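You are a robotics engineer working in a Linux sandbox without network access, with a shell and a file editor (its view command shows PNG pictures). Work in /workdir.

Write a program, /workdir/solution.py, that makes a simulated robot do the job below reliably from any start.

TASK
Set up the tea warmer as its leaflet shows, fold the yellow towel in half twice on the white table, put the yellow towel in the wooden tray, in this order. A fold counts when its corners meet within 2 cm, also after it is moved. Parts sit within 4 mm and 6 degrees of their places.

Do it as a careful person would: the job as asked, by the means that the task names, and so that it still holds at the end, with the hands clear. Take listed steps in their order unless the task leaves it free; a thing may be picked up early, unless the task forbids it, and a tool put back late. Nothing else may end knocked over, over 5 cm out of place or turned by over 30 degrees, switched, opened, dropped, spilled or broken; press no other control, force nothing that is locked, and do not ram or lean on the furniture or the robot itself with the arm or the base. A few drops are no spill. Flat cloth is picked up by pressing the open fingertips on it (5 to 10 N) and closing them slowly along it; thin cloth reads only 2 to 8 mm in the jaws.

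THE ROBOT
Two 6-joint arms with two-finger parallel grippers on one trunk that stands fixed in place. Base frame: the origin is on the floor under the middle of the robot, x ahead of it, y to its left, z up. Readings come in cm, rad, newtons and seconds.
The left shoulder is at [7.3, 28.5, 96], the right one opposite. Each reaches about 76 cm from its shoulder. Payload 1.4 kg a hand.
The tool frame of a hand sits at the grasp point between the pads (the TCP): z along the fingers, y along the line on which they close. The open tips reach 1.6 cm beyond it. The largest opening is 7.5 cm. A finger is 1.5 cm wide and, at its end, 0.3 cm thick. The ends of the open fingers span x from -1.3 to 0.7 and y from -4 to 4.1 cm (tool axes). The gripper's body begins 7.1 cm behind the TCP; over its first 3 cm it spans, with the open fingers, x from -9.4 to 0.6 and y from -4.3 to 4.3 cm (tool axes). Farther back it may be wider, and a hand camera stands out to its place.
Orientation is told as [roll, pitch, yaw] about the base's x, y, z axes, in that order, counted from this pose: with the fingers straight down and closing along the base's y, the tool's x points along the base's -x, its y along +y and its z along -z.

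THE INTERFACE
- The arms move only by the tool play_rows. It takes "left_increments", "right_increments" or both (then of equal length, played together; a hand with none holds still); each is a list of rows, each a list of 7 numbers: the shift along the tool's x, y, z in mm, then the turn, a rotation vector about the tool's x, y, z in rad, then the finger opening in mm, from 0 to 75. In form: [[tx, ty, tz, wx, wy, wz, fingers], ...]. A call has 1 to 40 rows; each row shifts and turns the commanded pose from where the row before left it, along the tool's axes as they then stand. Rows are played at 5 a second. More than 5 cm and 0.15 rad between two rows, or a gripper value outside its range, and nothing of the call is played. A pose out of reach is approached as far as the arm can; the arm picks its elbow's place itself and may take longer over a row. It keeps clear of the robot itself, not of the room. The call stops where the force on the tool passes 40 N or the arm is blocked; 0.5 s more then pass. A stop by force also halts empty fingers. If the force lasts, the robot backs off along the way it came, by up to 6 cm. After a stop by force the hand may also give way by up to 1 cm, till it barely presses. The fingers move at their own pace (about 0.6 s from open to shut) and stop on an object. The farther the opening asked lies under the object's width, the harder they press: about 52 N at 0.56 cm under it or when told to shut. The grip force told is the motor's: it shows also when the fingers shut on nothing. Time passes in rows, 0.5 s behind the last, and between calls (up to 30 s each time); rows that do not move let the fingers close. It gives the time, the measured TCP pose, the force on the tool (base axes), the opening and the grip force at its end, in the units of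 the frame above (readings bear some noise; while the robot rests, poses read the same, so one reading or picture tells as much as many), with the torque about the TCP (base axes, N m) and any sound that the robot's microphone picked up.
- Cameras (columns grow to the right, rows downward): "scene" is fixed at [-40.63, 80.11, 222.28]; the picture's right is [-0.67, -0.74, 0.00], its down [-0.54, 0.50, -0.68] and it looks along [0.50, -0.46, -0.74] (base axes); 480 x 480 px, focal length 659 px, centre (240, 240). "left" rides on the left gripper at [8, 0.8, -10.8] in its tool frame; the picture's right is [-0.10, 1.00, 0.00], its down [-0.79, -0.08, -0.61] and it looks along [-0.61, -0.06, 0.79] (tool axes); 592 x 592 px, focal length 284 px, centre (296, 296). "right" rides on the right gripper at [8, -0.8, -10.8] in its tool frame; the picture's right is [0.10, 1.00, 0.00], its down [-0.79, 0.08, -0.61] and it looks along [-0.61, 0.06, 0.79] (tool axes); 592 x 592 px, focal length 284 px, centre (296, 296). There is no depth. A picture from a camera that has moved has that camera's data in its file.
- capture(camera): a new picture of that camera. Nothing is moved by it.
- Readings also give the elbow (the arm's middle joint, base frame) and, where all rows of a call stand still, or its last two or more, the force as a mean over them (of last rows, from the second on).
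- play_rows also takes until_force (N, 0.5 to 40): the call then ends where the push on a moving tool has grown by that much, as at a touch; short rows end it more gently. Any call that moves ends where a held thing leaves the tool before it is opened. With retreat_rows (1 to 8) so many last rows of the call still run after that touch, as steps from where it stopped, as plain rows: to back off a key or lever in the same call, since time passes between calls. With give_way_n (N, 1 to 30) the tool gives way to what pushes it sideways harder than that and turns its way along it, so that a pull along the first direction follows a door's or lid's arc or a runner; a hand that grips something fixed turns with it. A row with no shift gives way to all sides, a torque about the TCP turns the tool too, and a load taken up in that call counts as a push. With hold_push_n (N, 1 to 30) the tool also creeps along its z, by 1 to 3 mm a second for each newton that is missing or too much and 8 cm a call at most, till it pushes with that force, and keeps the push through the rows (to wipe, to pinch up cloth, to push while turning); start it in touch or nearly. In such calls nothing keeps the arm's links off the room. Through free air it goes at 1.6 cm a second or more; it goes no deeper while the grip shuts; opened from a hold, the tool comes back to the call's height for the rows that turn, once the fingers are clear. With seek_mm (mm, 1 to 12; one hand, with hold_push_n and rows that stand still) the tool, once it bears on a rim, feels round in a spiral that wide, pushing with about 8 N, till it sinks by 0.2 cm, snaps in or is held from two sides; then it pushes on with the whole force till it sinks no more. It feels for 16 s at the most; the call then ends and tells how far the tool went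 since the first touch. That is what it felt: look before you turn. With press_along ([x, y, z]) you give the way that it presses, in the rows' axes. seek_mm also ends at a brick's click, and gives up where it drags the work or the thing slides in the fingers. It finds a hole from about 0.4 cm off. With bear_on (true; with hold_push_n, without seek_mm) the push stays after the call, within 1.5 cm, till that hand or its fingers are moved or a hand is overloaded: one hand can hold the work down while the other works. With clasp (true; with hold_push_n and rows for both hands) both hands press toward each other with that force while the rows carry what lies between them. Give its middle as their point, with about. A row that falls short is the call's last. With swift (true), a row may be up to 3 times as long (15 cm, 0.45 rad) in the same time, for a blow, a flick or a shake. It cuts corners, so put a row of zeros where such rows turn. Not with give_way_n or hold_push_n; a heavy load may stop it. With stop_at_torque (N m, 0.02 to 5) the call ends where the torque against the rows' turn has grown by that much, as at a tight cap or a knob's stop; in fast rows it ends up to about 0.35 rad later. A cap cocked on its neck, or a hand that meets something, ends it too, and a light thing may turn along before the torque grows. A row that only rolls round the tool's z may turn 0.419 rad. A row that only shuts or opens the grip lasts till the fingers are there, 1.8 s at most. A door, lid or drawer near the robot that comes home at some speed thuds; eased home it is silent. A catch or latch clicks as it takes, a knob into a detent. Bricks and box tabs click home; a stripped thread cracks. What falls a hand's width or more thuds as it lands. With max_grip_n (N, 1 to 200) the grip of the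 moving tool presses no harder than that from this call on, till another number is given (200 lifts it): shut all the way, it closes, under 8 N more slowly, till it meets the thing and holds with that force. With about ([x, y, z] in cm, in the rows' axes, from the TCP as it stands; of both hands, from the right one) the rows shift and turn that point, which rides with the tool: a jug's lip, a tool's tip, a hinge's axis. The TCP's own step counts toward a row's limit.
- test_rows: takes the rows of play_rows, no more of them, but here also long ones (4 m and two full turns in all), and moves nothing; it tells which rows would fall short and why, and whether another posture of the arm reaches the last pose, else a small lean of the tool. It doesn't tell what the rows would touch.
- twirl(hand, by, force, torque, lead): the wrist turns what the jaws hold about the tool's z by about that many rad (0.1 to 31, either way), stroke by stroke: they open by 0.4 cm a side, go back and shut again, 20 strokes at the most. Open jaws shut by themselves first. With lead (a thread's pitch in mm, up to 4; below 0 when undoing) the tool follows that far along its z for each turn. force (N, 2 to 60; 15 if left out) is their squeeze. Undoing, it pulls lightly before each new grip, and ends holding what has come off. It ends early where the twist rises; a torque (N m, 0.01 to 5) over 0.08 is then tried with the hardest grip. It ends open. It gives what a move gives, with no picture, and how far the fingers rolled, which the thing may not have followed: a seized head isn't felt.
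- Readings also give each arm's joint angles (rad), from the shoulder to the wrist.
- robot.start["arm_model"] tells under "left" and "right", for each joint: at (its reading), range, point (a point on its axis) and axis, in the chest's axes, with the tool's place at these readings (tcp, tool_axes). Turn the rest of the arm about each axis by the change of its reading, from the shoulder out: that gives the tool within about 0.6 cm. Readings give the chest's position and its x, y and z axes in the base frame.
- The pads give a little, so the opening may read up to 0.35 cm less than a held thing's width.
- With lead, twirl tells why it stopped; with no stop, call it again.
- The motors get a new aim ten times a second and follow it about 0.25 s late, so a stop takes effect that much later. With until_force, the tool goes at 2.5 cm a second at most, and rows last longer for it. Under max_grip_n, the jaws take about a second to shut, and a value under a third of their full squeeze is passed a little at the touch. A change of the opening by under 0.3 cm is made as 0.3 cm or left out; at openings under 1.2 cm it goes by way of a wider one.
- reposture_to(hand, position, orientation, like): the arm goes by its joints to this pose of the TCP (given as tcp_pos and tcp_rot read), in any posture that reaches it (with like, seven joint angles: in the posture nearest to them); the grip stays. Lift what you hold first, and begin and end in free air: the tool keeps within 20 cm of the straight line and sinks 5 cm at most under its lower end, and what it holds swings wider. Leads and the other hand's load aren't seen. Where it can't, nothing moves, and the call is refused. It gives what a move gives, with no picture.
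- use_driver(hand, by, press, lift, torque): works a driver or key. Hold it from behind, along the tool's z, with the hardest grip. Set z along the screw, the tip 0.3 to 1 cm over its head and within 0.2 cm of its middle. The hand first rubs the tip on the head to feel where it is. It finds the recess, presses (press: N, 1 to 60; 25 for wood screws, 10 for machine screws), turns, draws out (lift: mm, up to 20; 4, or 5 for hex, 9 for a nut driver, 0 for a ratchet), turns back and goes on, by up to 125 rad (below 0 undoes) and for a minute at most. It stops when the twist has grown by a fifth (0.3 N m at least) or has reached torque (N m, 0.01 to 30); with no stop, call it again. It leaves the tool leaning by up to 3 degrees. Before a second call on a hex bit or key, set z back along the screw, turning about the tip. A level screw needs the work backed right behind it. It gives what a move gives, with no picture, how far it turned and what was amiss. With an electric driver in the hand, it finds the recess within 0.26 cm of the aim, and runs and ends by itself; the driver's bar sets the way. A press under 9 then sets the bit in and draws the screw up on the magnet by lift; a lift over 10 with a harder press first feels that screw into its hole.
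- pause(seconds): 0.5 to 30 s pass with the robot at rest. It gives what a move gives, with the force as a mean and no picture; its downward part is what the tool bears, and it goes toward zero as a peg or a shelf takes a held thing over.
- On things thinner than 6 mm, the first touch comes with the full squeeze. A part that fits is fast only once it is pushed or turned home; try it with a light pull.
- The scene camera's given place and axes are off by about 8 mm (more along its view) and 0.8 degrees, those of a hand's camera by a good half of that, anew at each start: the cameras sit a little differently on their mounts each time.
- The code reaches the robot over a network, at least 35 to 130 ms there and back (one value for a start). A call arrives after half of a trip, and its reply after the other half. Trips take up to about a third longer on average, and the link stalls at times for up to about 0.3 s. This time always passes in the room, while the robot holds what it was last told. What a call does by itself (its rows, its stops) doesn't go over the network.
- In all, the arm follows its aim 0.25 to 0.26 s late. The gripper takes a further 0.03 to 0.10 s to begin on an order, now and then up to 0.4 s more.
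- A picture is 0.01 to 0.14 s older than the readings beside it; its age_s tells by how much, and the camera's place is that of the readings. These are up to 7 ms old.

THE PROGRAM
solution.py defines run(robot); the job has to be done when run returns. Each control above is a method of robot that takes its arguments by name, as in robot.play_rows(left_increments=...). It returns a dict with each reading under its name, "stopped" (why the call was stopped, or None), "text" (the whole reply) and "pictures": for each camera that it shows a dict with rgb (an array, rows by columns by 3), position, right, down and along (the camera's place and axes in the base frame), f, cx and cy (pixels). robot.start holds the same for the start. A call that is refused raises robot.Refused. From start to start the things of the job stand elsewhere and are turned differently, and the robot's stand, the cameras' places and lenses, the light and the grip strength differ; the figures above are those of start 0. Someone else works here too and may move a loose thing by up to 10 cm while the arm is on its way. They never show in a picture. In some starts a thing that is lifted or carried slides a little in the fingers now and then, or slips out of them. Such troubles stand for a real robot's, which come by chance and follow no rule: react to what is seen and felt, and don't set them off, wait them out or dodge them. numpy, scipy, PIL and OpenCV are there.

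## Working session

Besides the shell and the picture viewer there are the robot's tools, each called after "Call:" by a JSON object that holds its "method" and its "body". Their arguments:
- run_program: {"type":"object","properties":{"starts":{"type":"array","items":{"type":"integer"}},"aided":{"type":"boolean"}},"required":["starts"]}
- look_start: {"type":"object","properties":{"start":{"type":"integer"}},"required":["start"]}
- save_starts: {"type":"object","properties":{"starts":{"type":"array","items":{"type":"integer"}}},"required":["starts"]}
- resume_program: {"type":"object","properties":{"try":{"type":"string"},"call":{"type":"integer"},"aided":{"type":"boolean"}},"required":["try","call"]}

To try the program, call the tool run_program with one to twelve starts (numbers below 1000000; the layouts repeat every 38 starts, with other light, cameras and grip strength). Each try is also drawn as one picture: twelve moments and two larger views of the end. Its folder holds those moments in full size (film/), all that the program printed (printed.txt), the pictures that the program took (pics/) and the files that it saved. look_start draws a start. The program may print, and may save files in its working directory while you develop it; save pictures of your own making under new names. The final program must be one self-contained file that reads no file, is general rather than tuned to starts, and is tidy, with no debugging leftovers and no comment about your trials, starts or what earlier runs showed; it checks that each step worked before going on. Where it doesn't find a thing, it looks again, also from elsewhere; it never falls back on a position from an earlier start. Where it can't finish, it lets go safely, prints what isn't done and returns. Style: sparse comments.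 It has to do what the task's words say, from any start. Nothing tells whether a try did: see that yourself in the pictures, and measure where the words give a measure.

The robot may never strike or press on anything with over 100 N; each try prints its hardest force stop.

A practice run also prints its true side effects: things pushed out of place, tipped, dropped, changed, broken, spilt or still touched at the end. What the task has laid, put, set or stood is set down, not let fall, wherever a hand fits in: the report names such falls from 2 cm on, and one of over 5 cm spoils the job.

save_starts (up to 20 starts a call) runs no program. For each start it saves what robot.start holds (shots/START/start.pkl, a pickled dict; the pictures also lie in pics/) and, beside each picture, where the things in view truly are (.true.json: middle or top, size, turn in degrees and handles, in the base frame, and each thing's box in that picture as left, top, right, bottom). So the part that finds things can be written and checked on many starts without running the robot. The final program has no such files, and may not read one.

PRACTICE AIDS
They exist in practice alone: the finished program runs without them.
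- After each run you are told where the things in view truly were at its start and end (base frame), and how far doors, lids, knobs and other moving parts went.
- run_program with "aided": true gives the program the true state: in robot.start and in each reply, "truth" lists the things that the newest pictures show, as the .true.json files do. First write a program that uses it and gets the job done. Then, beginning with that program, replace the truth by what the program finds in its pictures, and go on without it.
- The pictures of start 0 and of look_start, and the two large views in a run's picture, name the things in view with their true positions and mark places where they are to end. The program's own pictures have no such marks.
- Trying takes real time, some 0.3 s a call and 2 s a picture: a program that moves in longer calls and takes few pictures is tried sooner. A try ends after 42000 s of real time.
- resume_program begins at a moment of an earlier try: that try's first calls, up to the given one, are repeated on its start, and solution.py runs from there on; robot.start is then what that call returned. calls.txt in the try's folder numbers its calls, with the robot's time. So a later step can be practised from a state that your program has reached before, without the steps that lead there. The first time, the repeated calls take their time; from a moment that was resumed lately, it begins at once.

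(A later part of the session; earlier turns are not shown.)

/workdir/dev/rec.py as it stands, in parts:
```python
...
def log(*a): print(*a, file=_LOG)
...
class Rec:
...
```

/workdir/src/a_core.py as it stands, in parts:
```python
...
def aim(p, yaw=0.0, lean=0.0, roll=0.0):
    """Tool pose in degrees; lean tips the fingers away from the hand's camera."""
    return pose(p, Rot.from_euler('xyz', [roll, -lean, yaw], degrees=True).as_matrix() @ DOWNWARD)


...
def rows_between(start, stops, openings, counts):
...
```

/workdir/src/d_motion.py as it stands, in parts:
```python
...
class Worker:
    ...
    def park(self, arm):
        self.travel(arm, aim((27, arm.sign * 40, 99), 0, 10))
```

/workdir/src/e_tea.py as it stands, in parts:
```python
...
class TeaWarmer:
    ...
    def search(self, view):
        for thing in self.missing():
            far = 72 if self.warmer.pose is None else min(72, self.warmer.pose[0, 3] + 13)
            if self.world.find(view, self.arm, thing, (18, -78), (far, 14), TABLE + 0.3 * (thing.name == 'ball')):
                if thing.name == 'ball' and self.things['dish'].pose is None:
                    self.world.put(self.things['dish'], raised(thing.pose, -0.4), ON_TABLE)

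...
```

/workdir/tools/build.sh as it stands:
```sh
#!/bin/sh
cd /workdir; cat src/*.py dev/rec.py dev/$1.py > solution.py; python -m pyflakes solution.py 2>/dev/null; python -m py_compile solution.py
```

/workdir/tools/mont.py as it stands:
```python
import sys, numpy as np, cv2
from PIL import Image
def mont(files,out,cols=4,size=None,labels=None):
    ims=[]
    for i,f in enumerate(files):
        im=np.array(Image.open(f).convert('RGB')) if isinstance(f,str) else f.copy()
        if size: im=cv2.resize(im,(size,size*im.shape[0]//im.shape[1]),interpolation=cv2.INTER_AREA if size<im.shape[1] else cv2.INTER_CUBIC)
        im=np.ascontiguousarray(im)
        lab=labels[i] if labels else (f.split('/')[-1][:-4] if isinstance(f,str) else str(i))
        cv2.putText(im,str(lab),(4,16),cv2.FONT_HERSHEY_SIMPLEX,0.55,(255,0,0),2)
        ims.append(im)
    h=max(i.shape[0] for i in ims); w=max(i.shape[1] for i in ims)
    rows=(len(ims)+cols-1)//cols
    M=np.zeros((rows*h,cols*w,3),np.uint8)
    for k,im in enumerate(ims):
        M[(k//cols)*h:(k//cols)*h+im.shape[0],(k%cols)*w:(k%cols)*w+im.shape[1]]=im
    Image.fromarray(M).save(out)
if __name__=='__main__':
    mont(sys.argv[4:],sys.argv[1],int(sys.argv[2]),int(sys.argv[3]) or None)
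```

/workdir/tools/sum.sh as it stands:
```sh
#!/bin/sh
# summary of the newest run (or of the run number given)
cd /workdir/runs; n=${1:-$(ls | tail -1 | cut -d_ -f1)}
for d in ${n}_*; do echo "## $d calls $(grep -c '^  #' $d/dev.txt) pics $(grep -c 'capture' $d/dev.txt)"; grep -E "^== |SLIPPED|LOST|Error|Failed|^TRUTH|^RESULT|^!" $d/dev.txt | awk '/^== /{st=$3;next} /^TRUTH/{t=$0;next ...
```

Call:
{"method": "run_program", "body": {"starts": [8,12,5,34,21,36], "aided": true}}

```text
start 8: the program ran to its end; ended at 290 s after 226 calls; force stops 0; side effects: tea infuser on the floor; tea ball on the floor; tea lid broken; picture: runs/015_start8/film.png
truly, at the start (base frame, cm): green tea warmer middle [59.0, -29.5, 76.5], turned -45.0 degrees; tealight middle [46.9, -35.2, 74.8], turned -94.0 degrees; cross grate middle [44.0, -43.0, 74.6], turned -45.0 degrees; green teapot middle [59.1, -52.1, 78.4], turned -179.0 degrees; ginger piece middle [39.8, -36.9, 74.8], turned -99.0 degrees; steel infuser middle [58.0, -40.5, 77.0], turned -90.0 degrees; blooming tea ball middle [40.7, -27.6, 76.0], turned -101.0 degrees; green teapot lid middle [41.6, -58.0, 75.9], turned -88.0 degrees; yellow towel middle [56.5, -2.1, 74.1], its own corners [[40.4, 16.2, 74.2], [41.6, -20.0, 74.3], [71.7, -19.9, 74.1], [70.5, 16.4, 74.1]], 100% lying open; white table top [61.5, -13.0, 74.0], turned -90.0 degrees; towel tray top [57.9, 28.1, 74.5], turned 2.0 degrees; little dish middle [40.7, -27.6, 74.6], turned -101.0 degrees; wooden tray middle [57.9, 28.1, 75.2], turned 2.0 degrees
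truly, at the end (base frame, cm): green tea warmer middle [59.0, -29.5, 76.5], turned -45.0 degrees; tealight middle [58.9, -29.5, 75.4], turned -55.0 degrees; cross grate middle [59.0, -29.3, 78.8], turned -45.0 degrees; green teapot middle [50.3, -52.2, 78.4], turned 129.0 degrees; ginger piece middle [50.4, -53.9, 74.8], turned -43.0 degrees; steel infuser middle [35.3, -63.2, 2.9], turned -124.0 degrees; blooming tea ball middle [-96.3, -309.7, 1.6], turned -55.0 degrees; yellow towel middle [56.5, -2.1, 74.1], its own corners [[40.4, 16.2, 74.2], [41.6, -20.0, 74.3], [71.7, -19.9, 74.1], [70.5, 16.4, 74.1]], 100% lying open; white table top [61.5, -13.0, 74.0], turned -90.0 degrees; towel tray top [57.9, 28.1, 74.5], turned 2.0 degrees; little dish middle [40.7, -27.6, 74.6], turned -101.0 degrees; wooden tray middle [57.9, 28.1, 75.2], turned 2.0 degrees
, line 975, in survey
    raise Failed('cannot find the ' + ', '.join(thing.name for thing in self.missing()))
<run_path>.Failed: cannot find the lid

start 12: the program ran to its end; ended at 171 s after 158 calls; force stops 0; side effects: none; picture: runs/015_start12/film.png
truly, at the start (base frame, cm): green tea warmer middle [44.0, -24.5, 76.5], turned -45.0 degrees; tealight middle [32.3, -27.3, 74.8], turned -89.0 degrees; cross grate middle [28.0, -36.6, 74.6], turned -45.0 degrees; green teapot middle [41.5, -46.5, 78.4], turned 179.0 degrees; ginger piece middle [23.8, -34.6, 74.8], turned -93.0 degrees; steel infuser middle [43.0, -35.5, 77.0], turned -90.0 degrees; blooming tea ball middle [27.8, -19.6, 76.0], turned -93.0 degrees; green teapot lid middle [25.7, -55.0, 75.9], turned -112.0 degrees; yellow towel middle [41.5, 2.9, 74.1], its own corners [[25.4, 21.2, 74.2], [26.6,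 -15.0, 74.3], [56.7, -14.9, 74.1], [55.5, 21.4, 74.1]], 100% lying open; white table top [46.5, -8.0, 74.0], turned -90.0 degrees; towel tray top [44.8, 32.6, 74.5], turned 0.0 degrees; little dish middle [27.8, -19.6, 74.6], turned -93.0 degrees; teapot leaflet middle [63.9, -38.0, 85.4], turned -90.0 degrees; wooden tray middle [44.8, 32.6, 75.2], turned 0.0 degrees
truly, at the end (base frame, cm): green tea warmer middle [44.0, -24.5, 76.5], turned -45.0 degrees; tealight middle [44.0, -24.5, 75.4], turned -88.0 degrees; cross grate middle [28.0, -36.6, 74.6], turned -45.0 degrees; green teapot middle [41.5, -46.5, 78.4], turned 179.0 degrees; ginger piece middle [23.8, -34.6, 74.8], turned -93.0 degrees; steel infuser middle [43.0, -35.5, 77.0], turned -90.0 degrees; blooming tea ball middle [27.8, -19.6, 76.0], turned -93.0 degrees; green teapot lid middle [25.7, -55.0, 75.9], turned -112.0 degrees; yellow towel middle [41.5, 2.9, 74.1], its own corners [[25.4, 21.2, 74.2], [26.6, -15.0, 74.3], [56.7, -14.9, 74.1], [55.5, 21.4, 74.1]], 100% lying open; white table top [46.5, -8.0, 74.0], turned -90.0 degrees; towel tray top [44.8, 32.6, 74.5], turned 0.0 degrees; little dish middle [27.8, -19.6, 74.6], turned -93.0 degrees; wooden tray middle [44.8, 32.6, 75.2], turned 0.0 degrees; teapot leaflet middle [63.9, -38.0, 85.4], turned -90.0 degrees; lower tree half middle [35.5, -76.1, 78.7], turned -90.0 degrees; gingerbread fence middle [30.5, -80.5, 76.9], turned -90.0 degrees
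 File "solution.py", line 1176, in place
    raise Failed('the %s is not in its place' % thing.name)
<run_path>.Failed: the grate is not in its place

start 5: the program ran to its end; ended at 226 s after 216 calls; force stops 0; side effects: none; picture: runs/015_start5/film.png
truly, at the start (base frame, cm): green tea warmer middle [49.0, -24.5, 76.5], turned -45.0 degrees; tealight middle [36.1, -27.8, 74.8], turned -87.0 degrees; cross grate middle [33.9, -38.7, 74.6], turned -53.0 degrees; green teapot middle [48.0, -50.8, 78.4], turned 167.0 degrees; ginger piece middle [29.0, -27.9, 74.8], turned -104.0 degrees; steel infuser middle [48.0, -35.5, 77.0], turned -90.0 degrees; blooming tea ball middle [34.0, -21.0, 76.0], turned -88.0 degrees; green teapot lid middle [31.1, -57.7, 75.9], turned 100.0 degrees; yellow towel middle [46.5, 2.9, 74.1], its own corners [[30.4, 21.2, 74.2], [31.6, -15.0, 74.3], [61.7, -14.9, 74.1], [60.5, 21.4, 74.1]], 100% lying open; white table top [51.5, -8.0, 74.0], turned -90.0 degrees; towel tray top [46.8, 33.4, 74.5], turned -2.0 degrees; little dish middle [34.0, -21.0, 74.6], turned -88.0 degrees; lower tree half middle [40.5, -76.1, 78.7], turned -90.0 degrees; gingerbread roof middle [26.5, -80.5, 75.2], turned 0.0 degrees; gingerbread fence middle [35.5, -80.5, 76.9], turned -90.0 degrees; gingerbread wall middle [45.5, -80.5, 78.4], turned -90.0 degrees
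truly, at the end (base frame, cm): green tea warmer middle [49.0, -24.5, 76.5], turned -45.0 degrees; tealight middle [49.0, -24.5, 75.4], turned -57.0 degrees; cross grate middle [49.0, -24.5, 78.8], turned -45.0 degrees; green teapot middle [49.1, -24.7, 83.8], turned -134.0 degrees; ginger piece middle [29.0, -27.9, 74.8], turned -104.0 degrees; steel infuser middle [48.0, -35.5, 77.0], turned -90.0 degrees; blooming tea ball middle [34.0, -21.0, 76.0], turned -88.0 degrees; green teapot lid middle [31.1, -57.7, 75.9], turned 100.0 degrees; yellow towel middle [46.5, 2.9, 74.1], its own corners [[30.4, 21.2, 74.2], [31.6, -15.0, 74.3], [61.7, -14.9, 74.1], [60.5, 21.4, 74.1]], 100% lying open; white table top [51.5, -8.0, 74.0], turned -90.0 degrees; towel tray top [46.8, 33.4, 74.5], turned -2.0 degrees; little dish middle [34.0, -21.0, 74.6], turned -88.0 degrees; wooden tray middle [46.8, 33.4, 75.2], turned -2.0 degrees; teapot leaflet middle [68.9, -38.0, 85.4], turned -90.0 degrees
File "solution.py", line 1176, in place
    raise Failed('the %s is not in its place' % thing.name)
<run_path>.Failed: the ginger is not in its place

start 34: the program ran to its end; ended at 251 s after 221 calls; force stops 0; side effects: tea ball on the floor; picture: runs/015_start34/film.png
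truly, at the start (base frame, cm): green tea warmer middle [59.0, -14.5, 76.5], turned -45.0 degrees; tealight middle [46.7, -18.7, 74.8], turned -90.0 degrees; cross grate middle [43.4, -26.0, 74.6], turned -40.0 degrees; green teapot middle [58.9, -37.0, 78.4], turned 180.0 degrees; ginger piece middle [47.7, -27.3, 74.8], turned -78.0 degrees; steel infuser middle [58.0, -25.5, 77.0], turned -90.0 degrees; blooming tea ball middle [45.4, -9.0, 76.0], turned -86.0 degrees; green teapot lid middle [42.7, -44.3, 75.9], turned 121.0 degrees; yellow towel middle [56.5, 12.9, 74.1], its own corners [[40.4, 31.2, 74.2], [41.6, -5.0, 74.3], [71.7, -4.9, 74.1], [70.5, 31.4, 74.1]], 100% lying open; white table top [61.5, 2.0, 74.0], turned -90.0 degrees; towel tray top [54.1, 43.7, 74.5], turned 1.0 degrees; gingerbread roof middle [36.5, -70.5, 75.2], turned 0.0 degrees; little dish middle [45.4, -9.0, 74.6], turned -86.0 degrees; lower tree half middle [50.5, -66.1, 78.7], turned -90.0 degrees; gingerbread fence middle [45.5, -70.5, 76.9], turned -90.0 degrees; pointed tree half middle [50.5, -74.9, 79.0], turned -90.0 degrees
truly, at the end (base frame, cm): green tea warmer middle [59.0, -14.5, 76.5], turned -45.0 degrees; tealight middle [58.9, -14.5, 75.4], turned -150.0 degrees; cross grate middle [58.9, -14.4, 78.8], turned -45.0 degrees; green teapot middle [52.8, -37.7, 78.4], turned 149.0 degrees; ginger piece middle [45.2, -35.8, 75.1], turned 86.0 degrees; steel infuser middle [48.3, -48.2, 76.9], turned -178.0 degrees; blooming tea ball middle [51.8, -1.2, 1.6], turned -162.0 degrees; green teapot lid middle [59.2, -14.2, 81.3], turned 140.0 degrees; yellow towel middle [56.5, 12.9, 74.1], its own corners [[40.4, 31.2, 74.2], [41.6, -5.0, 74.3], [71.7, -4.9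, 74.1], [70.5, 31.4, 74.1]], 100% lying open; white table top [61.5, 2.0, 74.0], turned -90.0 degrees; towel tray top [54.1, 43.7, 74.5], turned 1.0 degrees; wooden tray middle [54.1, 43.7, 75.2], turned 1.0 degrees; gingerbread roof middle [36.5, -70.5, 75.2], turned 0.0 degrees; lower tree half middle [50.5, -66.1, 78.7], turned -90.0 degrees; gingerbread fence middle [45.5, -70.5, 76.9], turned -90.0 degrees; little dish middle [45.4, -9.0, 74.6], turned -86.0 degrees

start 21: the program ran to its end; ended at 214 s after 165 calls; force stops 0; side effects: none; picture: runs/015_start21/film.png
truly, at the start (base frame, cm): green tea warmer middle [44.0, -34.5, 76.5], turned -45.0 degrees; tealight middle [30.9, -38.8, 74.8], turned -85.0 degrees; cross grate middle [28.5, -45.0, 74.6], turned -45.0 degrees; green teapot middle [43.1, -58.6, 78.4], turned 177.0 degrees; ginger piece middle [23.2, -43.4, 74.8], turned -89.0 degrees; steel infuser middle [43.0, -45.5, 77.0], turned -90.0 degrees; blooming tea ball middle [26.4, -30.9, 76.0], turned -97.0 degrees; green teapot lid middle [22.2, -63.9, 75.9], turned -162.0 degrees; yellow towel middle [41.5, -7.1, 74.1], its own corners [[25.4, 11.2, 74.2], [26.6, -25.0, 74.3], [56.7, -24.9, 74.1], [55.5, 11.4, 74.1]], 100% lying open; white table top [46.5, -18.0, 74.0], turned -90.0 degrees; towel tray top [40.1, 22.3, 74.5], turned -1.0 degrees; little dish middle [26.4, -30.9, 74.6], turned -97.0 degrees; teapot leaflet middle [63.9, -48.0, 85.4], turned -90.0 degrees; wooden tray middle [40.1, 22.3, 75.2], turned -1.0 degrees
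truly, at the end (base frame, cm): green tea warmer middle [44.0, -34.5, 76.5], turned -45.0 degrees; tealight middle [44.1, -34.5, 75.4], turned -35.0 degrees; cross grate middle [44.1, -34.5, 78.8], turned -45.0 degrees; green teapot middle [44.0, -34.6, 83.8], turned -134.0 degrees; ginger piece middle [23.2, -43.4, 74.8], turned -89.0 degrees; steel infuser middle [43.0, -45.5, 77.0], turned -90.0 degrees; blooming tea ball middle [26.4, -30.9, 76.0], turned -97.0 degrees; green teapot lid middle [22.2, -63.9, 75.9], turned -162.0 degrees; yellow towel middle [41.5, -7.1, 74.1], its own corners [[25.4, 11.2, 74.2], [26.6, -25.0, 74.3], [56.7, -24.9, 74.1], [55.5, 11.4, 74.1]], 100% lying open; towel tray top [40.1, 22.3, 74.5], turned -1.0 degrees; little dish middle [26.4, -30.9, 74.6], turned -97.0 degrees; wooden tray middle [40.1, 22.3, 75.2], turned -1.0 degrees; teapot leaflet middle [63.9, -48.0, 85.4], turned -90.0 degrees
File "solution.py", line 1176, in place
    raise Failed('the %s is not in its place' % thing.name)
<run_path>.Failed: the ginger is not in its place

start 36: the program ran to its end; ended at 321 s after 273 calls; force stops 0; side effects: none; picture: runs/015_start36/film.png
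truly, at the start (base frame, cm): green tea warmer middle [49.0, -24.5, 76.5], turned -45.0 degrees; tealight middle [36.9, -28.2, 74.8], turned -84.0 degrees; cross grate middle [32.0, -41.7, 74.6], turned -48.0 degrees; green teapot middle [51.9, -51.5, 78.4], turned 82.0 degrees; ginger piece middle [31.6, -27.0, 74.8], turned -76.0 degrees; steel infuser middle [48.5, -35.6, 77.0], turned -89.0 degrees; blooming tea ball middle [33.2, -20.1, 76.0], turned -82.0 degrees; green teapot lid middle [32.7, -57.7, 75.9], turned -88.0 degrees; yellow towel middle [46.5, 2.9, 74.1], its own corners [[30.4, 21.2, 74.2], [31.6, -15.0, 74.3], [61.7, -14.9, 74.1], [60.5, 21.4, 74.1]], 100% lying open; white table top [51.5, -8.0, 74.0], turned -90.0 degrees; towel tray top [44.3, 32.8, 74.5], turned 2.0 degrees; little dish middle [33.2, -20.1, 74.6], turned -82.0 degrees; wooden tray middle [44.3, 32.8, 75.2], turned 2.0 degrees; teapot leaflet middle [68.9, -38.0, 85.4], turned -90.0 degrees
truly, at the end (base frame, cm): green tea warmer middle [48.9, -24.5, 76.5], turned -45.0 degrees; tealight middle [49.0, -24.4, 75.4], turned -83.0 degrees; cross grate middle [48.8, -24.5, 78.8], turned -45.0 degrees; green teapot middle [49.0, -24.6, 83.8], turned -135.0 degrees; ginger piece middle [46.4, -26.0, 81.0], turned -44.0 degrees; steel infuser middle [49.3, -24.5, 85.4], turned -39.0 degrees; blooming tea ball middle [49.4, -24.6, 84.4], turned -63.0 degrees; green teapot lid middle [49.2, -24.4, 89.6], turned -67.0 degrees; yellow towel middle [46.5, 2.9, 74.1], its own corners [[30.4, 21.2, 74.2], [31.6, -15.0, 74.3], [61.7, -14.9, 74.1], [60.5, 21.4, 74.1]], 100% lying open; white table top [51.5, -8.0, 74.0], turned -90.0 degrees; towel tray top [44.3, 32.8, 74.5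], turned 2.0 degrees; wooden tray middle [44.3, 32.8, 75.2], turned 2.0 degrees; little dish middle [33.2, -20.1, 74.6], turned -82.0 degrees; lower tree half middle [40.5, -76.1, 78.7], turned -90.0 degrees; teapot leaflet middle [68.9, -38.0, 85.4], turned -90.0 degrees
```

```bash
cd /workdir && tools/sum.sh
```

```text
## 015_start12 calls 158 pics 44
grate:     raise Failed('the %s is not in its place' % thing.name)
grate: <run_path>.Failed: the grate is not in its place
TRUTH teali:0.0,0.0,0.0
## 015_start21 calls 165 pics 72
:    LOST ball
:    LOST infuser
:    LOST warmer
:    LOST infuser
:    LOST tealight
:    LOST infuser
tealight:    LOST ball
ginger:    LOST ball
ginger:    LOST lid
ginger:    LOST ginger
ginger:    LOST lid
ginger:    LOST ginger
ginger:    LOST lid
ginger:    LOST ginger
ginger:    LOST lid
ginger:    LOST ginger
ginger:    LOST lid
ginger:    LOST ginger
ginger:     raise Failed('the %s is not in its place' % thing.name)
ginger: <run_path>.Failed: the ginger is not in its place
TRUTH teali:0.1,0.0,0.0 | grate:0.1,0.0,-0.0 y0 | teapo:0.1,0.0,-0.0 y1
## 015_start34 calls 221 pics 96
lid:    LOST lid
TRUTH teali:-0.1,0.0,0.0 | grate:-0.1,0.1,-0.0 y0 | lid:0.2,0.3,-8.2
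## 015_start36 calls 273 pics 118
TRUTH teali:0.1,0.1,0.0 | grate:-0.1,0.0,-0.0 y0 | teapo:0.2,0.0,-0.0 y0 | ginge:-2.5,-1.5,0.3 t104 | infus:0.4,0.0,0.0 | ball:0.5,-0.1,0.3 t2 | lid:0.3,0.1,0.1
## 015_start5 calls 216 pics 69
ginger:     raise Failed('the %s is not in its place' % thing.name)
ginger: <run_path>.Failed: the ginger is not in its place
TRUTH teali:0.0,0.0,0.0 | grate:0.0,0.0,-0.0 y0 | teapo:0.2,-0.1,-0.0 y1
## 015_start8 calls 226 pics 99
lid:    LOST lid
lid:     raise Failed('cannot find the ' + ', '.join(thing.name for thing in self.missing()))
lid: <run_path>.Failed: cannot find the lid
TRUTH teali:-0.1,0.0,0.0 | grate:-0.1,0.0,-0.0 y0 | teapo:0.0,0.0,-0.0 y2 | ginge:3.1,0.0,0.0 t180 | infus:-0.1,-0.3,5.7 | ball:-0.2,-0.4,6.0 t8
```

```bash
cd /workdir && echo "--12"; awk '/== step grate/,0' runs/015_start12/dev.txt | grep -v -E "capture|cand" | cut -c1-150 | head -24;  echo "--5"; awk '/== step ginger/,0' runs/015_start5/dev.txt | grep -v -E "capture|cand" | cut -c1-150 | head -22; echo "--21"; awk '/== step ginger/,0' runs/015_start21/dev.txt | grep -v -E "capture" | cut -c1-150 | head -22
```

```text
--12
== step grate
   plan grate 9.76 [ 0.13 -0.03 15.  ] 
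  #45 t61 r n9 [ 27.95 -36.86  81.91] [ -2. -14.  -0.] F [0.9, 0.0, 0.3] w 5.87 0.0    1.7s
   travel right [ 27.68 -36.58  81.92] 0 height 84.8 miss [-0.35  0.13 -0.03]
     met warme:0.94/47 grate:0.92/202 teapo:0.85/52 lid:1.00/30 ball:1.00/36 ginge:0.86/43 infus:0.87/70  
  #47 t63 r n4 [ 27.47 -36.57  78.51] [ -2. -14.   0.] F [0.0, 0.9, 0.6] w 5.87 0.0    1.1s
     met warme:0.70/20 grate:0.87/197 teapo:0.97/34 ball:0.90/29 ginge:0.77/48  
  #49 t64 r n2 [ 27.57 -36.62  77.97] [ -2. -14.   0.] F [-0.3, -0.7, 0.4] w 5.87 0.0    0.7s
     met warme:0.68/19 grate:0.86/182 teapo:0.81/32 ball:0.96/24 ginge:0.79/47  
  #51 t65 r n3 [ 27.57 -36.62  77.97] [ -2. -14.   0.] F [1.3, -1.6, -0.1] w 5.87 0.1    0.7s
  #52 t66 r n4 [ 27.56 -36.62  77.97] [ -2. -14.   0.] F [-0.7, 0.1, 0.3] w 5.87 0.0    0.6s
  #53 t67 r n4 [ 27.56 -36.62  77.97] [ -2. -14.   0.] F [1.4, 0.8, 0.9] w 5.87 0.0    0.5s
  #54 t68 r n4 [ 27.56 -36.62  77.97] [ -2. -14.   0.] F [0.0, -0.1, 0.1] w 5.87 0.1    0.5s
  #55 t68 r n4 [ 27.56 -36.62  77.97] [ -2. -14.   0.] F [-0.1, 0.4, 0.0] w 5.87 0.2    0.5s
     met warme:0.84/19 grate:0.84/174 teapo:0.94/32 ball:1.00/22 ginge:0.83/47  
  #57 t69 r n4 [ 27.56 -36.62  77.97] [ -2. -14.   0.] F [0.8, -0.6, -0.3] w 5.87 0.2    0.6s
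  #58 t70 r n4 [ 27.55 -36.62  77.96] [ -2. -14.   0.] F [0.1, 0.1, 0.1] w 5.87 0.0    0.5s
  #59 t71 r n4 [ 27.55 -36.62  77.96] [ -2. -14.   0.] F [0.2, 0.1, 0.8] w 5.87 0.1    0.5s
  #60 t72 r n4 [ 27.55 -36.62  77.96] [ -2. -14.   0.] F [-0.4, 0.2, -0.6] w 5.87 0.1    0.5s
   at grip [-0.01 -0.03 -2.02]
  #61 t75 r n3 [ 27.41 -36.49  77.86] [ -1. -14.   0.] F [0.6, 1.3, 0.0] w 0.0 17.5 {'max_grip_n': 35}   1.6s
   gripped 0.0
  #62 t76 r n1 [ 27.4  -36.52  77.86] [ -1. -14.   0.] F [0.4, 0.5, -0.5] w 5.79 0.1    0.8s
  #63 t78 r n3 [ 27.32 -36.5   81.77] [ -1. -14.   0.] F [0.0, 0.1, -0.9] w 5.79 0.1    0.8s
--5
== step ginger
   plan ginger 9.73 [ 0.  0. 20.] 
  #103 t121 r n15 [ 29.01 -27.82  83.25] [  2. -23.  -3.] F [-0.3, -0.2, 0.8] w 3.51 0.0    2.7s
   travel right [ 27.85 -27.98  82.5 ] 0 height 91.3 miss [-0.31 -0.11 -0.37]
     met warme:0.86/36 grate:1.00/7 ball:1.00/39 ginge:1.00/33  
  #105 t122 r n4 [ 28.5  -27.89  79.56] [  1. -22.  -3.] F [-0.8, -0.5, 1.0] w 3.51 0.1    1.0s
     met warme:0.96/28 ball:1.00/31 ginge:1.00/40  
  #107 t123 r n2 [ 28.49 -27.92  79.55] [  1. -22.  -3.] F [0.1, -0.2, -0.4] w 3.51 0.1    0.6s
     met warme:0.89/28 ball:1.00/31 ginge:1.00/39  
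  #109 t124 r n3 [ 28.5  -27.92  79.55] [  1. -22.  -3.] F [0.0, 1.2, 0.4] w 3.51 0.0    0.6s
  #110 t125 r n5 [ 28.5  -27.92  79.55] [  1. -22.  -3.] F [-0.1, 0.1, -0.4] w 3.51 0.1    0.5s
  #111 t126 r n5 [ 28.5  -27.92  79.55] [  1. -22.  -3.] F [0.1, -0.2, 0.6] w 3.51 0.1    0.6s
  #112 t127 r n5 [ 28.5  -27.92  79.55] [  1. -22.  -3.] F [-0.1, 0.5, -0.2] w 3.51 0.2    0.5s
  #113 t128 r n5 [ 28.5  -27.92  79.55] [  1. -22.  -3.] F [0.3, 0.4, 0.4] w 3.51 0.1    0.5s
     met warme:0.93/28 ball:1.00/29 ginge:1.00/39  
  #115 t129 r n5 [ 28.5  -27.92  79.55] [  1. -22.  -3.] F [-0.5, -1.4, -0.1] w 3.51 0.1    0.6s
  #116 t130 r n5 [ 28.5  -27.92  79.55] [  1. -22.  -3.] F [-0.7, 0.1, -0.5] w 3.51 0.0    0.5s
  #117 t130 r n5 [ 28.5  -27.92  79.55] [  1. -22.  -3.] F [-0.1, 0.1, 0.1] w 3.51 0.1    0.5s
  #118 t131 r n5 [ 28.5  -27.92  79.55] [  1. -22.  -3.] F [-0.8, -0.3, 0.9] w 3.51 0.0    0.5s
   at grip [ 0.17  0.01 -2.61]
  #119 t135 r n3 [ 28.5  -27.91  79.51] [  1. -22.  -3.] F [-0.3, -0.9, 0.5] w 0.0 5.0 {'max_grip_n': 10}   1.9s
   gripped 0.0
--21
== step ginger
   plan ginger 9.35 [-40. -10.  20.] 
  #118 t142 r n21 [ 23.   -41.83  82.11] [ -1. -14. -36.] F [-0.3, 1.1, 1.2] w 3.51 0.1    3.8s
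   travel right [ 24.47 -42.87  82.48] -40 height 91.1 miss [-0.09 -0.08 -0.2 ]
     wide ball 0.28 0.42
     met warme:0.86/97 grate:0.93/14 lid:0.83/69 ginge:0.86/37 lost ['ball']
   LOST ball
     cand ball [ 28.2 -30.6  74.3] 0.76 0.33
  #120 t143 r n3 [ 22.8  -41.72  85.85] [ -1. -13. -36.] F [-0.8, 0.7, -0.8] w 3.51 0.0    1.1s
  #121 t146 r n12 [ 34.23 -35.63  98.68] [ 0. -9.  3.] F [0.1, 0.3, 0.2] w 3.51 0.1    2.0s
   travel right [ 36. -36.  99.] 0 height 99.0 miss [ 0.06  0.05 -0.14]
     met warme:0.86/66 grate:0.62/8 teapo:0.80/133 infus:1.00/87  
  #123 t149 r n8 [ 26.7  -41.24  97.01] [ 2.  1. -7.] F [0.2, -0.1, 0.3] w 3.51 0.0    1.6s
   travel right [ 28. -42.  97.] -10 height 99.2 miss [-0.21  0.02 -0.07]
     met warme:0.91/47 teapo:0.80/41 lid:0.97/75 ginge:0.91/23 infus:0.85/55  
     cand ball [ 28.2 -30.6  74.3] 0.73 1.0
   plan ginger 9.47 [-30. -10.  15.] 
  #125 t153 r n10 [ 22.96 -41.99  82.2 ] [ -1.  -9. -26.] F [0.9, -2.4, 0.4] w 3.51 0.1    2.4s
   travel right [ 24.56 -42.94  82.47] -30 height 97.1 miss [ 0.08  0.08 -0.13]
     met warme:0.92/84 grate:0.91/11 lid:0.90/72 ball:0.91/54 ginge:0.94/33 lost ['teapot']
  #127 t155 r n4 [ 23.18 -41.9   78.52] [  0.  -9. -27.] F [0.0, 0.9, -0.3] w 3.51 0.1    1.1s
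     wide lid 0.0 0.0
```

```bash
cd /workdir && cat > tools/recs.py <<'E'
import pickle
def load(run):
    f=open(f'/workdir/runs/{run}/rec.pkl','rb'); out=[('start',{},pickle.load(f))]
    while True:
        try: out.append(pickle.load(f))
        except EOFError: return out
E
python - <<'E'
import sys; sys.path.insert(0,'tools')
from recs import load
for run,ns in (('015_start12',(49,51)),('015_start5',(105,107))):
    R=load(run)
    for n in ns:
        r=R[n][2]; print(run,n,r['right_joint angles'],r['right_elbow'],[k for k in r if k not in R[1][2]]); print([l for l in r['text'].split('\n') if not l.startswith(('left_','right_','clock','chest','truth'))][:4])
print(R[0][2]['arm_model']['right']['point'], R[0][2]['arm_model']['right']['at'])
E
python tools/mont.py view/m.png 3 480 runs/015_start12/film/*0[6-7]* runs/015_start5/film/*0[8]* 2>&1 | tail -1; ls runs/015_start12/film | head -20
```

```text
015_start12 49 [-0.274, 0.126, 0.0, 2.592, 0.182, 1.531, -0.272] [11.1, -31.41, 122.19] ['right hand out of reach, approached as far as the arm can', "right joints allow a turn about the tool's z of"]
["right hand out of reach, approached as far as the arm can: row 1 (row 1: the arm would meet the robot's body; short by 0.3 cm and 0.0 rad)", "right joints allow a turn about the tool's z of: [2.094, -1.92]"]
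015_start12 51 [-0.274, 0.126, 0.0, 2.592, 0.182, 1.531, -0.272] [11.1, -31.41, 122.19] ['right hand out of reach, approached as far as the arm can', "right joints allow a turn about the tool's z of"]
["right hand out of reach, approached as far as the arm can: row 1 (row 1: the arm would meet the robot's body; short by 0.7 cm and 0.0 rad)", "right joints allow a turn about the tool's z of: [2.094, -1.92]"]
015_start5 105 [0.087, -0.04, 0.0, 2.698, 0.099, 1.599, 0.133] [6.91, -29.92, 122.38] ["right joints allow a turn about the tool's z of"]
["right joints allow a turn about the tool's z of: [2.094, -2.443]"]
015_start5 107 [0.087, -0.04, 0.0, 2.698, 0.099, 1.599, 0.133] [6.91, -29.92, 122.38] ['right hand out of reach, approached as far as the arm can', "right joints allow a turn about the tool's z of"]
["right hand out of reach, approached as far as the arm can: row 1 (row 1: the arm would meet the robot's body; short by 0.8 cm and 0.0 rad)", "right joints allow a turn about the tool's z of: [2.094, -2.443]"]
[[6.0, -30.0, -4.09], [7.4, -31.43, 0.0], [7.4, -31.43, 0.0], [8.55, -32.61, 26.35], [26.12, -50.63, 24.76], [28.92, -53.51, 17.39], [26.16, -50.73, 13.83]] [-0.79796, 0.06248, 0.0, 1.81165, 1.25891, 1.58074, -0.79762]
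00_0s.png
01_11s.png
02_33s.png
03_46s.png
04_58s.png
05_75s.png
06_87s.png
07_106s.png
08_118s.png
09_132s.png
10_158s.png
11_171s.png
```

```bash
cd /workdir && cat > dev/x5.py <<'E'
import re
def run(robot):
    robot = Rec(robot)
    try:
        w = Worker(robot); w.park(w.left); w.park(w.right); data = []
        for a, ys in ((w.right, (-62, -45, -30, -15, 0)), (w.left, (30, 5))):
          for y in ys:
            for z in (76, 82):
                for yaw in (-60, -30, 0, 30, 60):
                    for lean in (-10, 5, 20):
                        if (z > 76 or a is w.left) and abs(yaw) == 30: continue
                        P = [aim((40, y, 95), yaw, lean), aim((40, y, z), yaw, lean)] + [aim((x, y, z), yaw, lean) for x in np.arange(36, 14, -1.)]
                        rows = rows_between(a.reading, P, [4.] * len(P), [1] * len(P))
                        r = robot.r.test_rows(**{a.side + '_increments': rows})
                        data.append((a.side, y, z, yaw, lean, r['text']))
                        if len(data) == 3: log({k: v for k, v in r.items() if k != 'truth'})
        pickle.dump(data, open('data.pkl', 'wb'))
    except Exception:
        log(traceback.format_exc()); print(traceback.format_exc()[-150:])
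E
tools/build.sh x5
```

```text
(no output)
```

Call:
{"method": "run_program", "body": {"starts": [12]}}

```text
start 12: the program ran to its end; ended at 24 s after 158 calls; force stops 0; side effects: none; picture: runs/016_start12/film.png
truly, at the start (base frame, cm): green tea warmer middle [44.0, -24.5, 76.5], turned -45.0 degrees; tealight middle [32.3, -27.3, 74.8], turned -89.0 degrees; cross grate middle [28.0, -36.6, 74.6], turned -45.0 degrees; green teapot middle [41.5, -46.5, 78.4], turned 179.0 degrees; ginger piece middle [23.8, -34.6, 74.8], turned -93.0 degrees; steel infuser middle [43.0, -35.5, 77.0], turned -90.0 degrees; blooming tea ball middle [27.8, -19.6, 76.0], turned -93.0 degrees; green teapot lid middle [25.7, -55.0, 75.9], turned -112.0 degrees; yellow towel middle [41.5, 2.9, 74.1], its own corners [[25.4, 21.2, 74.2], [26.6, -15.0, 74.3], [56.7, -14.9, 74.1], [55.5, 21.4, 74.1]], 100% lying open; white table top [46.5, -8.0, 74.0], turned -90.0 degrees; towel tray top [44.8, 32.6, 74.5], turned 0.0 degrees; little dish middle [27.8, -19.6, 74.6], turned -93.0 degrees; teapot leaflet middle [63.9, -38.0, 85.4], turned -90.0 degrees; wooden tray middle [44.8, 32.6, 75.2], turned 0.0 degrees
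truly, at the end (base frame, cm): green tea warmer middle [44.0, -24.5, 76.5], turned -45.0 degrees; tealight middle [32.3, -27.3, 74.8], turned -89.0 degrees; cross grate middle [28.0, -36.6, 74.6], turned -45.0 degrees; green teapot middle [41.5, -46.5, 78.4], turned 179.0 degrees; ginger piece middle [23.8, -34.6, 74.8], turned -93.0 degrees; steel infuser middle [43.0, -35.5, 77.0], turned -90.0 degrees; blooming tea ball middle [27.8, -19.6, 76.0], turned -93.0 degrees; green teapot lid middle [25.7, -55.0, 75.9], turned -112.0 degrees; yellow towel middle [41.5, 2.9, 74.1], its own corners [[25.4, 21.2, 74.2], [26.6, -15.0, 74.3], [56.7, -14.9, 74.1], [55.5, 21.4, 74.1]], 100% lying open; white table top [46.5, -8.0, 74.0], turned -90.0 degrees; towel tray top [44.8, 32.6, 74.5], turned 0.0 degrees; wooden tray middle [44.8, 32.6, 75.2], turned 0.0 degrees; little dish middle [27.8, -19.6, 74.6], turned -93.0 degrees; teapot leaflet middle [63.9, -38.0, 85.4], turned -90.0 degrees; lower tree half middle [35.5, -76.1, 78.7], turned -90.0 degrees
```

```bash
cd /workdir && tail -3 runs/016_start12/dev.txt | cut -c1-1500
```

```text
  #2 t5 r n7 [ 27.09 -40.12  99.09] [ -0. -10.   0.] F [0.5, -0.4, -0.4] w 7.5 0.0    1.2s
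   travel right [ 27. -40.  99.] 0 height 99.1 miss [-0.09  0.12 -0.09]
{'stopped': None, 'text': 'every row is in reach', 'every row is in reach': '', 'pictures': {}}
```

```bash
cd /workdir && python - <<'E'
import pickle,re,collections
D=pickle.load(open('runs/016_start12/data.pkl','rb'))
print([d[5] for d in D if 'every' not in d[5]][3][:900])
out=collections.defaultdict(list)
for side,y,z,yaw,lean,t in D:
    m=re.search(r'row (\d+): ([^;]*); short by ([\d.]+) cm',t)
    out[side,y,z].append(f"{yaw}/{lean}:"+(f"{36-(int(m[1])-3)+float(m[3]):.1f}{'B' if 'body' in m[2] else '?'}" if m else '-'))
for k,v in out.items(): print(k,' '.join(v))
E
```

```text
right hand would fall short: row 1 (row 1: joint 4 at its end (1 is at the shoulder); short by 1.2 cm and 0.017 rad; another posture of the arm reaches the last pose)
('right', -62, 76) -60/-10:46.7? -60/5:39.3? -60/20:- -30/-10:46.6? -30/5:39.2? -30/20:- 0/-10:45.5? 0/5:39.1? 0/20:- 30/-10:42.2? 30/5:38.6? 30/20:- 60/-10:18.6? 60/5:23.0? 60/20:41.1?
('right', -62, 82) -60/-10:46.7? -60/5:39.3? -60/20:- 0/-10:45.5? 0/5:39.1? 0/20:- 60/-10:18.7? 60/5:23.0? 60/20:41.1?
('right', -45, 76) -60/-10:- -60/5:22.9B -60/20:25.1B -30/-10:39.3? -30/5:25.5B -30/20:29.1B 0/-10:39.0? 0/5:18.0B 0/20:19.8B 30/-10:19.4B 30/5:20.6B 30/20:22.0B 60/-10:21.9B 60/5:22.6B 60/20:22.9B
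('right', -45, 82) -60/-10:- -60/5:15.4B -60/20:17.6B 0/-10:39.0? 0/5:17.7B 0/20:18.6B 60/-10:21.4B 60/5:21.9B 60/20:22.1B
('right', -30, 76) -60/-10:21.8B -60/5:22.7B -60/20:25.1B -30/-10:19.3B -30/5:25.3B -30/20:29.1B 0/-10:18.1B 0/5:26.4B 0/20:30.3B 30/-10:19.4B 30/5:25.0B 30/20:28.4B 60/-10:21.9B 60/5:22.6B 60/20:23.5B
('right', -30, 82) -60/-10:21.4B -60/5:21.9B -60/20:22.5B 0/-10:20.7B 0/5:23.6B 0/20:24.0B 60/-10:21.4B 60/5:21.9B 60/20:22.5B
('right', -15, 76) -60/-10:21.8B -60/5:22.5B -60/20:25.1B -30/-10:19.4B -30/5:24.7B -30/20:29.3B 0/-10:39.1? 0/5:26.3B 0/20:30.3B 30/-10:39.7? 30/5:24.8B 30/20:28.5B 60/-10:21.9B 60/5:22.6B 60/20:23.5B
('right', -15, 82) -60/-10:21.4B -60/5:21.9B -60/20:22.5B 0/-10:39.1? 0/5:17.6B 0/20:18.6B 60/-10:21.4B 60/5:21.9B 60/20:22.5B
('right', 0, 76) -60/-10:21.8B -60/5:22.5B -60/20:40.0? -30/-10:42.2? -30/5:20.6B -30/20:29.4B 0/-10:46.3? 0/5:18.0B 0/20:30.4B 30/-10:47.9? 30/5:20.7B 30/20:28.5B 60/-10:47.5? 60/5:22.6B 60/20:23.5B
('right', 0, 82) -60/-10:21.4B -60/5:22.0? -60/20:40.0? 0/-10:46.3? 0/5:17.6B 0/20:18.6B 60/-10:47.5? 60/5:21.9B 60/20:22.5B
('left', 30, 76) -60/-10:21.8B -60/5:22.6B -60/20:23.4B 0/-10:18.0B 0/5:26.1B 0/20:30.3B 60/-10:21.6B 60/5:22.5B 60/20:25.1B
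('left', 30, 82) -60/-10:21.3B -60/5:21.9B -60/20:22.5B 0/-10:20.7B 0/5:23.6B 0/20:24.0B 60/-10:21.3B 60/5:21.8B 60/20:22.4B
('left', 5, 76) -60/-10:44.0? -60/5:22.6B -60/20:23.4B 0/-10:43.6? 0/5:26.1B 0/20:30.2B 60/-10:21.6B 60/5:22.5B 60/20:25.1B
('left', 5, 82) -60/-10:44.0? -60/5:21.7B -60/20:22.4B 0/-10:43.6? 0/5:17.5B 0/20:18.5B 60/-10:21.3B 60/5:21.7B 60/20:24.1?
```

```bash
cd /workdir && python - <<'E'
import cv2,numpy as np,glob
a=cv2.imread('runs/012_start8/pics/075_right.png')
fs=sorted(glob.glob('runs/015_start36/film/*'))
print([ (f[-10:],cv2.imread(f).shape) for f in fs][:3])
ims=[cv2.imread(fs[i]) for i in (3,5,7)]
h=592
cv2.imwrite('view/a.png',np.hstack([a]+[cv2.resize(i[:int(i.shape[0]*.75),int(i.shape[1]*.1):int(i.shape[1]*.8)],(550,h),interpolation=cv2.INTER_CUBIC) for i in ims[:2]]))
E
```

```text
[('/00_0s.png', (400, 640, 3)), ('01_19s.png', (400, 640, 3)), ('02_45s.png', (400, 640, 3))]
```

View /workdir/view/a.png

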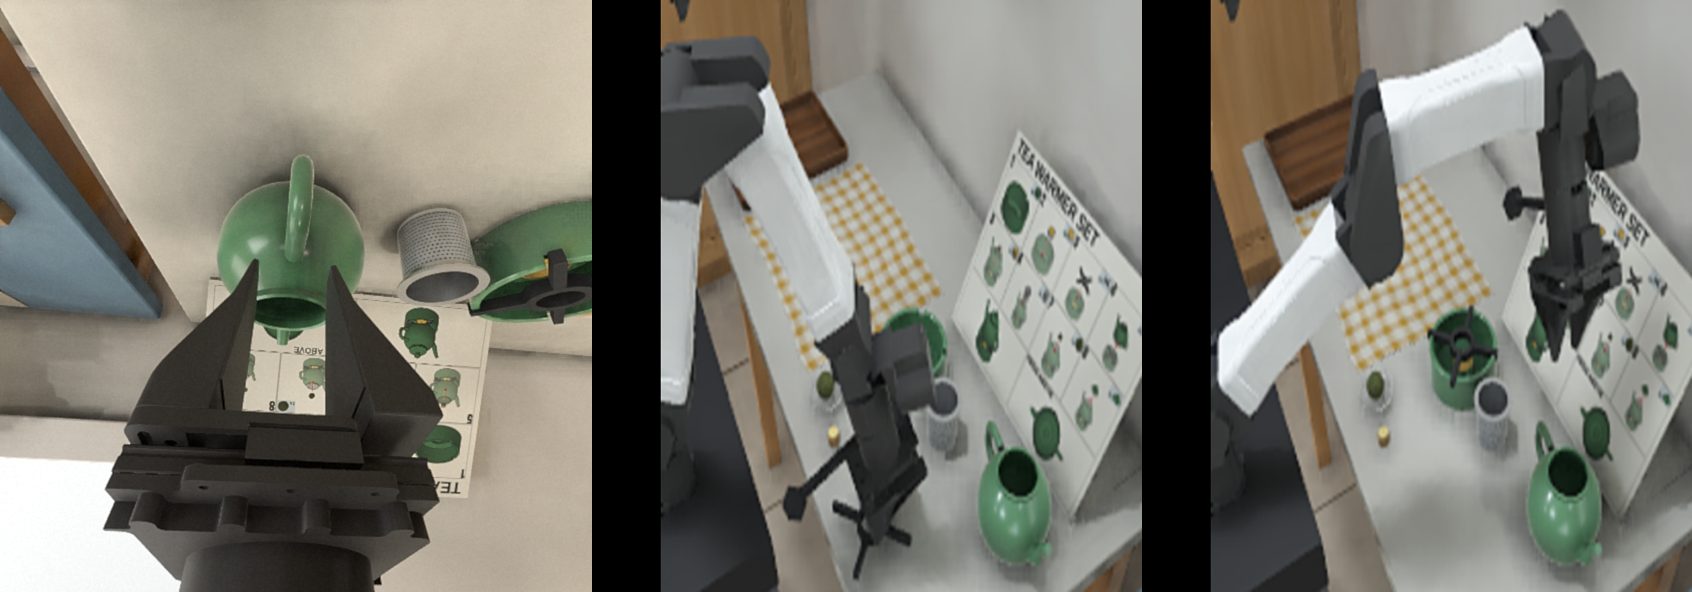

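```bash
cd /workdir && echo "--8"; awk '/== step infuser/,/== step lid/' runs/015_start8/dev.txt | grep -v -E "capture|cand" | cut -c1-170 | sed -n '14,60p'; echo --34; grep -E "^TRUTH|PLACED|down|^==" runs/015_start34/dev.txt | cut -c1-170
```

```text
--8
     met warme:0.97/30 teapo:1.00/19 infus:0.85/115  
   at grip [ 0.08 -0.05  0.09]
  #135 t155 r n3 [ 57.73 -40.85  80.21] [ -2. -44.  64.] F [-0.5, 1.2, 0.7] w 6.3 17.0 {'max_grip_n': 20}   1.7s
   gripped 6.3
     met warme:0.94/32 teapo:1.00/16 ball:1.00/4 infus:0.69/104  
  #137 t156 r n4 [ 57.66 -40.82  81.59] [ -1. -43.  63.] F [0.0, 0.1, -1.3] w 6.3 17.4    1.5s
     met warme:0.84/38 teapo:0.92/25 ball:1.00/8 infus:0.71/99  
  #139 t161 r n19 [ 58.07 -29.57  96.44] [ -4. -44.   5.] F [0.3, -0.2, -0.8] w 6.3 16.7    4.8s
   travel right [ 58.48 -29.48  96.68] 0 height 96.7 miss [ 0.29  0.02 -0.12]
     met teapo:0.78/169 infus:0.92/91  
  #141 t162 r n2 [ 58.31 -29.61  96.09] [ -4. -44.   5.] F [0.8, 0.5, -0.3] w 6.3 17.1    1.1s
     met teapo:0.78/171 infus:0.86/99  
   hover [-0.03  0.11  7.59  0.    0.61]
  #143 t164 r n3 [ 58.48 -29.73  94.86] [ -4. -44.   5.] F [-1.4, 0.0, 0.0] w 6.3 17.3    1.4s
     met teapo:0.75/164 infus:0.89/97  
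   hover [0.1  0.05 6.38 0.   0.27]
  #145 t164 r n1 [ 58.46 -29.75  94.57] [ -4. -44.   5.] F [-0.8, -0.3, 0.5] w 6.3 17.0    0.9s
     met teapo:0.76/170 infus:0.91/99  
   hover [0.   0.02 6.07 0.   0.16]
  #147 t167 r n7 [ 58.44 -29.79  92.71] [ -4. -43.   5.] F [-0.2, 0.3, 0.2] w 6.3 17.3 {'until_force': 7}   2.5s
  #148 t169 r n7 [ 58.48 -29.75  90.9 ] [ -3. -44.   4.] F [-0.9, 0.3, -0.2] w 6.3 17.1 {'until_force': 7}   1.9s
  #149 t171 r n7 [ 58.76 -29.75  89.49] [ -3. -45.   4.] F [1.8, -0.6, 1.5] w 6.3 16.8 {'until_force': 7}   2.0s
     met warme:1.00/36 grate:0.58/26 teapo:0.69/246 infus:0.84/100  
  #151 t173 r n4 [ 58.76 -29.59  89.42] [ -3. -45.   5.] F [-0.6, -0.9, 4.1] w 6.3 17.1 {'until_force': 7}   2.6s
     met warme:1.00/33 grate:0.54/26 teapo:0.66/247 infus:0.85/96  
   down [ 0.4  -0.09  0.97  0.    1.12] drop 0.4 None
  #153 t174 r n2 [ 58.76 -29.72  89.4 ] [ -3. -45.   5.] F [-0.1, 0.0, 0.5] w 7.01 0.2    1.3s
  #154 t177 r n10 [ 58.32 -29.73  97.12] [ -3. -43.   4.] F [0.8, 0.2, -0.7] w 7.01 0.2    1.6s
     met teapo:0.83/117 infus:0.92/159  
   PLACED infuser [ 0.25 -0.13 -0.03  0.    0.38] 0.9182389937106918
TRUTH teali:-0.1,0.0,0.0 | grate:-0.1,0.0,-0.0 y0 | teapo:0.0,0.0,-0.0 y2 | ginge:3.1,0.0,0.0 t180 | infus:0.1,-0.2,0.0
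== step ball
   plan ball 5.18 [-90.   0.  25.] 
  #156 t183 r n20 [ 40.99 -27.11  83.44] [ -2. -27. -86.] F [1.7, 0.8, 0.2] w 4.64 0.1    3.6s
   travel right [ 40.86 -27.04  83.06] -90 height 97.5 miss [-0.63 -0.08 -0.48]
     met warme:0.99/87 grate:0.51/39 teapo:0.53/51 lid:0.84/32 teali:1.00/6 ball:0.98/51  
  #158 t185 r n4 [ 40.46 -27.44  79.6 ] [ -3. -26. -85.] F [0.7, -0.3, 0.6] w 4.64 0.0    0.9s
     met warme:1.00/79 grate:0.81/16 lid:0.54/28 ball:1.00/59  
  #160 t186 r n2 [ 40.35 -27.22  77.86] [ -3. -26. -85.] F [0.1, 0.8, 0.6] w 4.64 0.0    0.7s
     met warme:0.94/70 grate:0.73/11 lid:0.81/16 ball:0.95/57  
  #162 t187 r n1 [ 40.46 -27.1   76.95] [ -3. -26. -85.] F [0.7, -0.1, -0.2] w 4.64 0.1    0.5s
     met warme:0.97/70 lid:0.88/8 ball:1.00/61  
   at grip [ 0.08 -0.03  0.1 ]
  #164 t189 r n3 [ 40.31 -27.09  76.86] [ -3. -26. -85.] F [-0.3, 0.3, -0.8] w 2.94 7.5 {'max_grip_n': 7}   1.8s
   gripped 2.94
     met warme:0.98/61 lid:1.00/6 ball:0.97/36  
  #166 t191 r n4 [ 40.37 -27.18  78.67] [ -3. -26. -85.] F [0.5, -0.3, -0.3] w 2.94 7.5    1.4s
--34
== step tealight
   down [-0.02  0.07  0.28  0.    0.22] drop 0.2 None
   PLACED tealight [ 0.02  0.04 -0.06  0.    0.26] 1.0
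TRUTH teali:0.0,0.0,0.0
== step grate
   down [-0.09  0.02  0.29  0.14  0.19] drop 0.0 None
   down [-0.02  0.05  0.12  0.05  0.3 ] drop 0.0 None
   PLACED grate [-0.04  0.06 -0.02  0.03  0.26] 0.8144329896907216
TRUTH teali:-0.1,0.0,0.0 | grate:-0.1,0.0,-0.0 y0
== step teapot
   down [0.11 0.01 0.09 0.03 0.1 ] drop 0.0 None
   PLACED teapot [ 0.23 -0.    0.05  1.6   0.12] 0.9411764705882353
TRUTH teali:-0.1,0.0,0.0 | grate:-0.1,0.0,-0.0 y0 | teapo:0.2,0.0,-0.0 y1
== step ginger
   down [-0.01 -0.01  5.02  0.    2.03] drop 5.2 None
TRUTH teali:-0.1,0.0,0.0 | grate:-0.1,0.0,-0.0 y0 | teapo:0.1,0.1,-0.0 y0 | ginge:3.1,-0.2,0.0 t180
== step infuser
   down [0.31 0.08 0.93 0.   0.94] drop 0.4 None
   PLACED infuser [ 0.02  0.16 -0.02  0.    0.24] 0.9634146341463414
TRUTH teali:-0.1,0.0,0.0 | grate:-0.1,0.0,-0.0 y0 | teapo:0.1,0.0,-0.0 y0 | ginge:3.1,-0.2,0.0 t180 | infus:0.1,0.2,0.0
== step ball
   down [0.04 0.05 4.11 0.   0.2 ] drop 4.5 None
TRUTH teali:-0.1,0.0,0.0 | grate:-0.1,0.0,-0.0 y0 | teapo:0.1,0.1,-0.0 y0 | ginge:3.1,-0.2,0.0 t180 | infus:-0.1,0.2,5.2 | ball:0.5,0.7,5.5 t31
== step lid
   down [-0.06  0.01  0.    0.    0.74] drop 0.0 None
   PLACED lid [-0.06  0.01 -0.    0.    0.  ] None
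TRUTH teali:-0.1,0.0,0.0 | grate:-0.1,0.1,-0.0 y0 | lid:0.2,0.3,-8.2
TRUTH teali:-0.1,0.0,0.0 | grate:-0.1,0.1,-0.0 y0 | lid:0.2,0.3,-8.2
```

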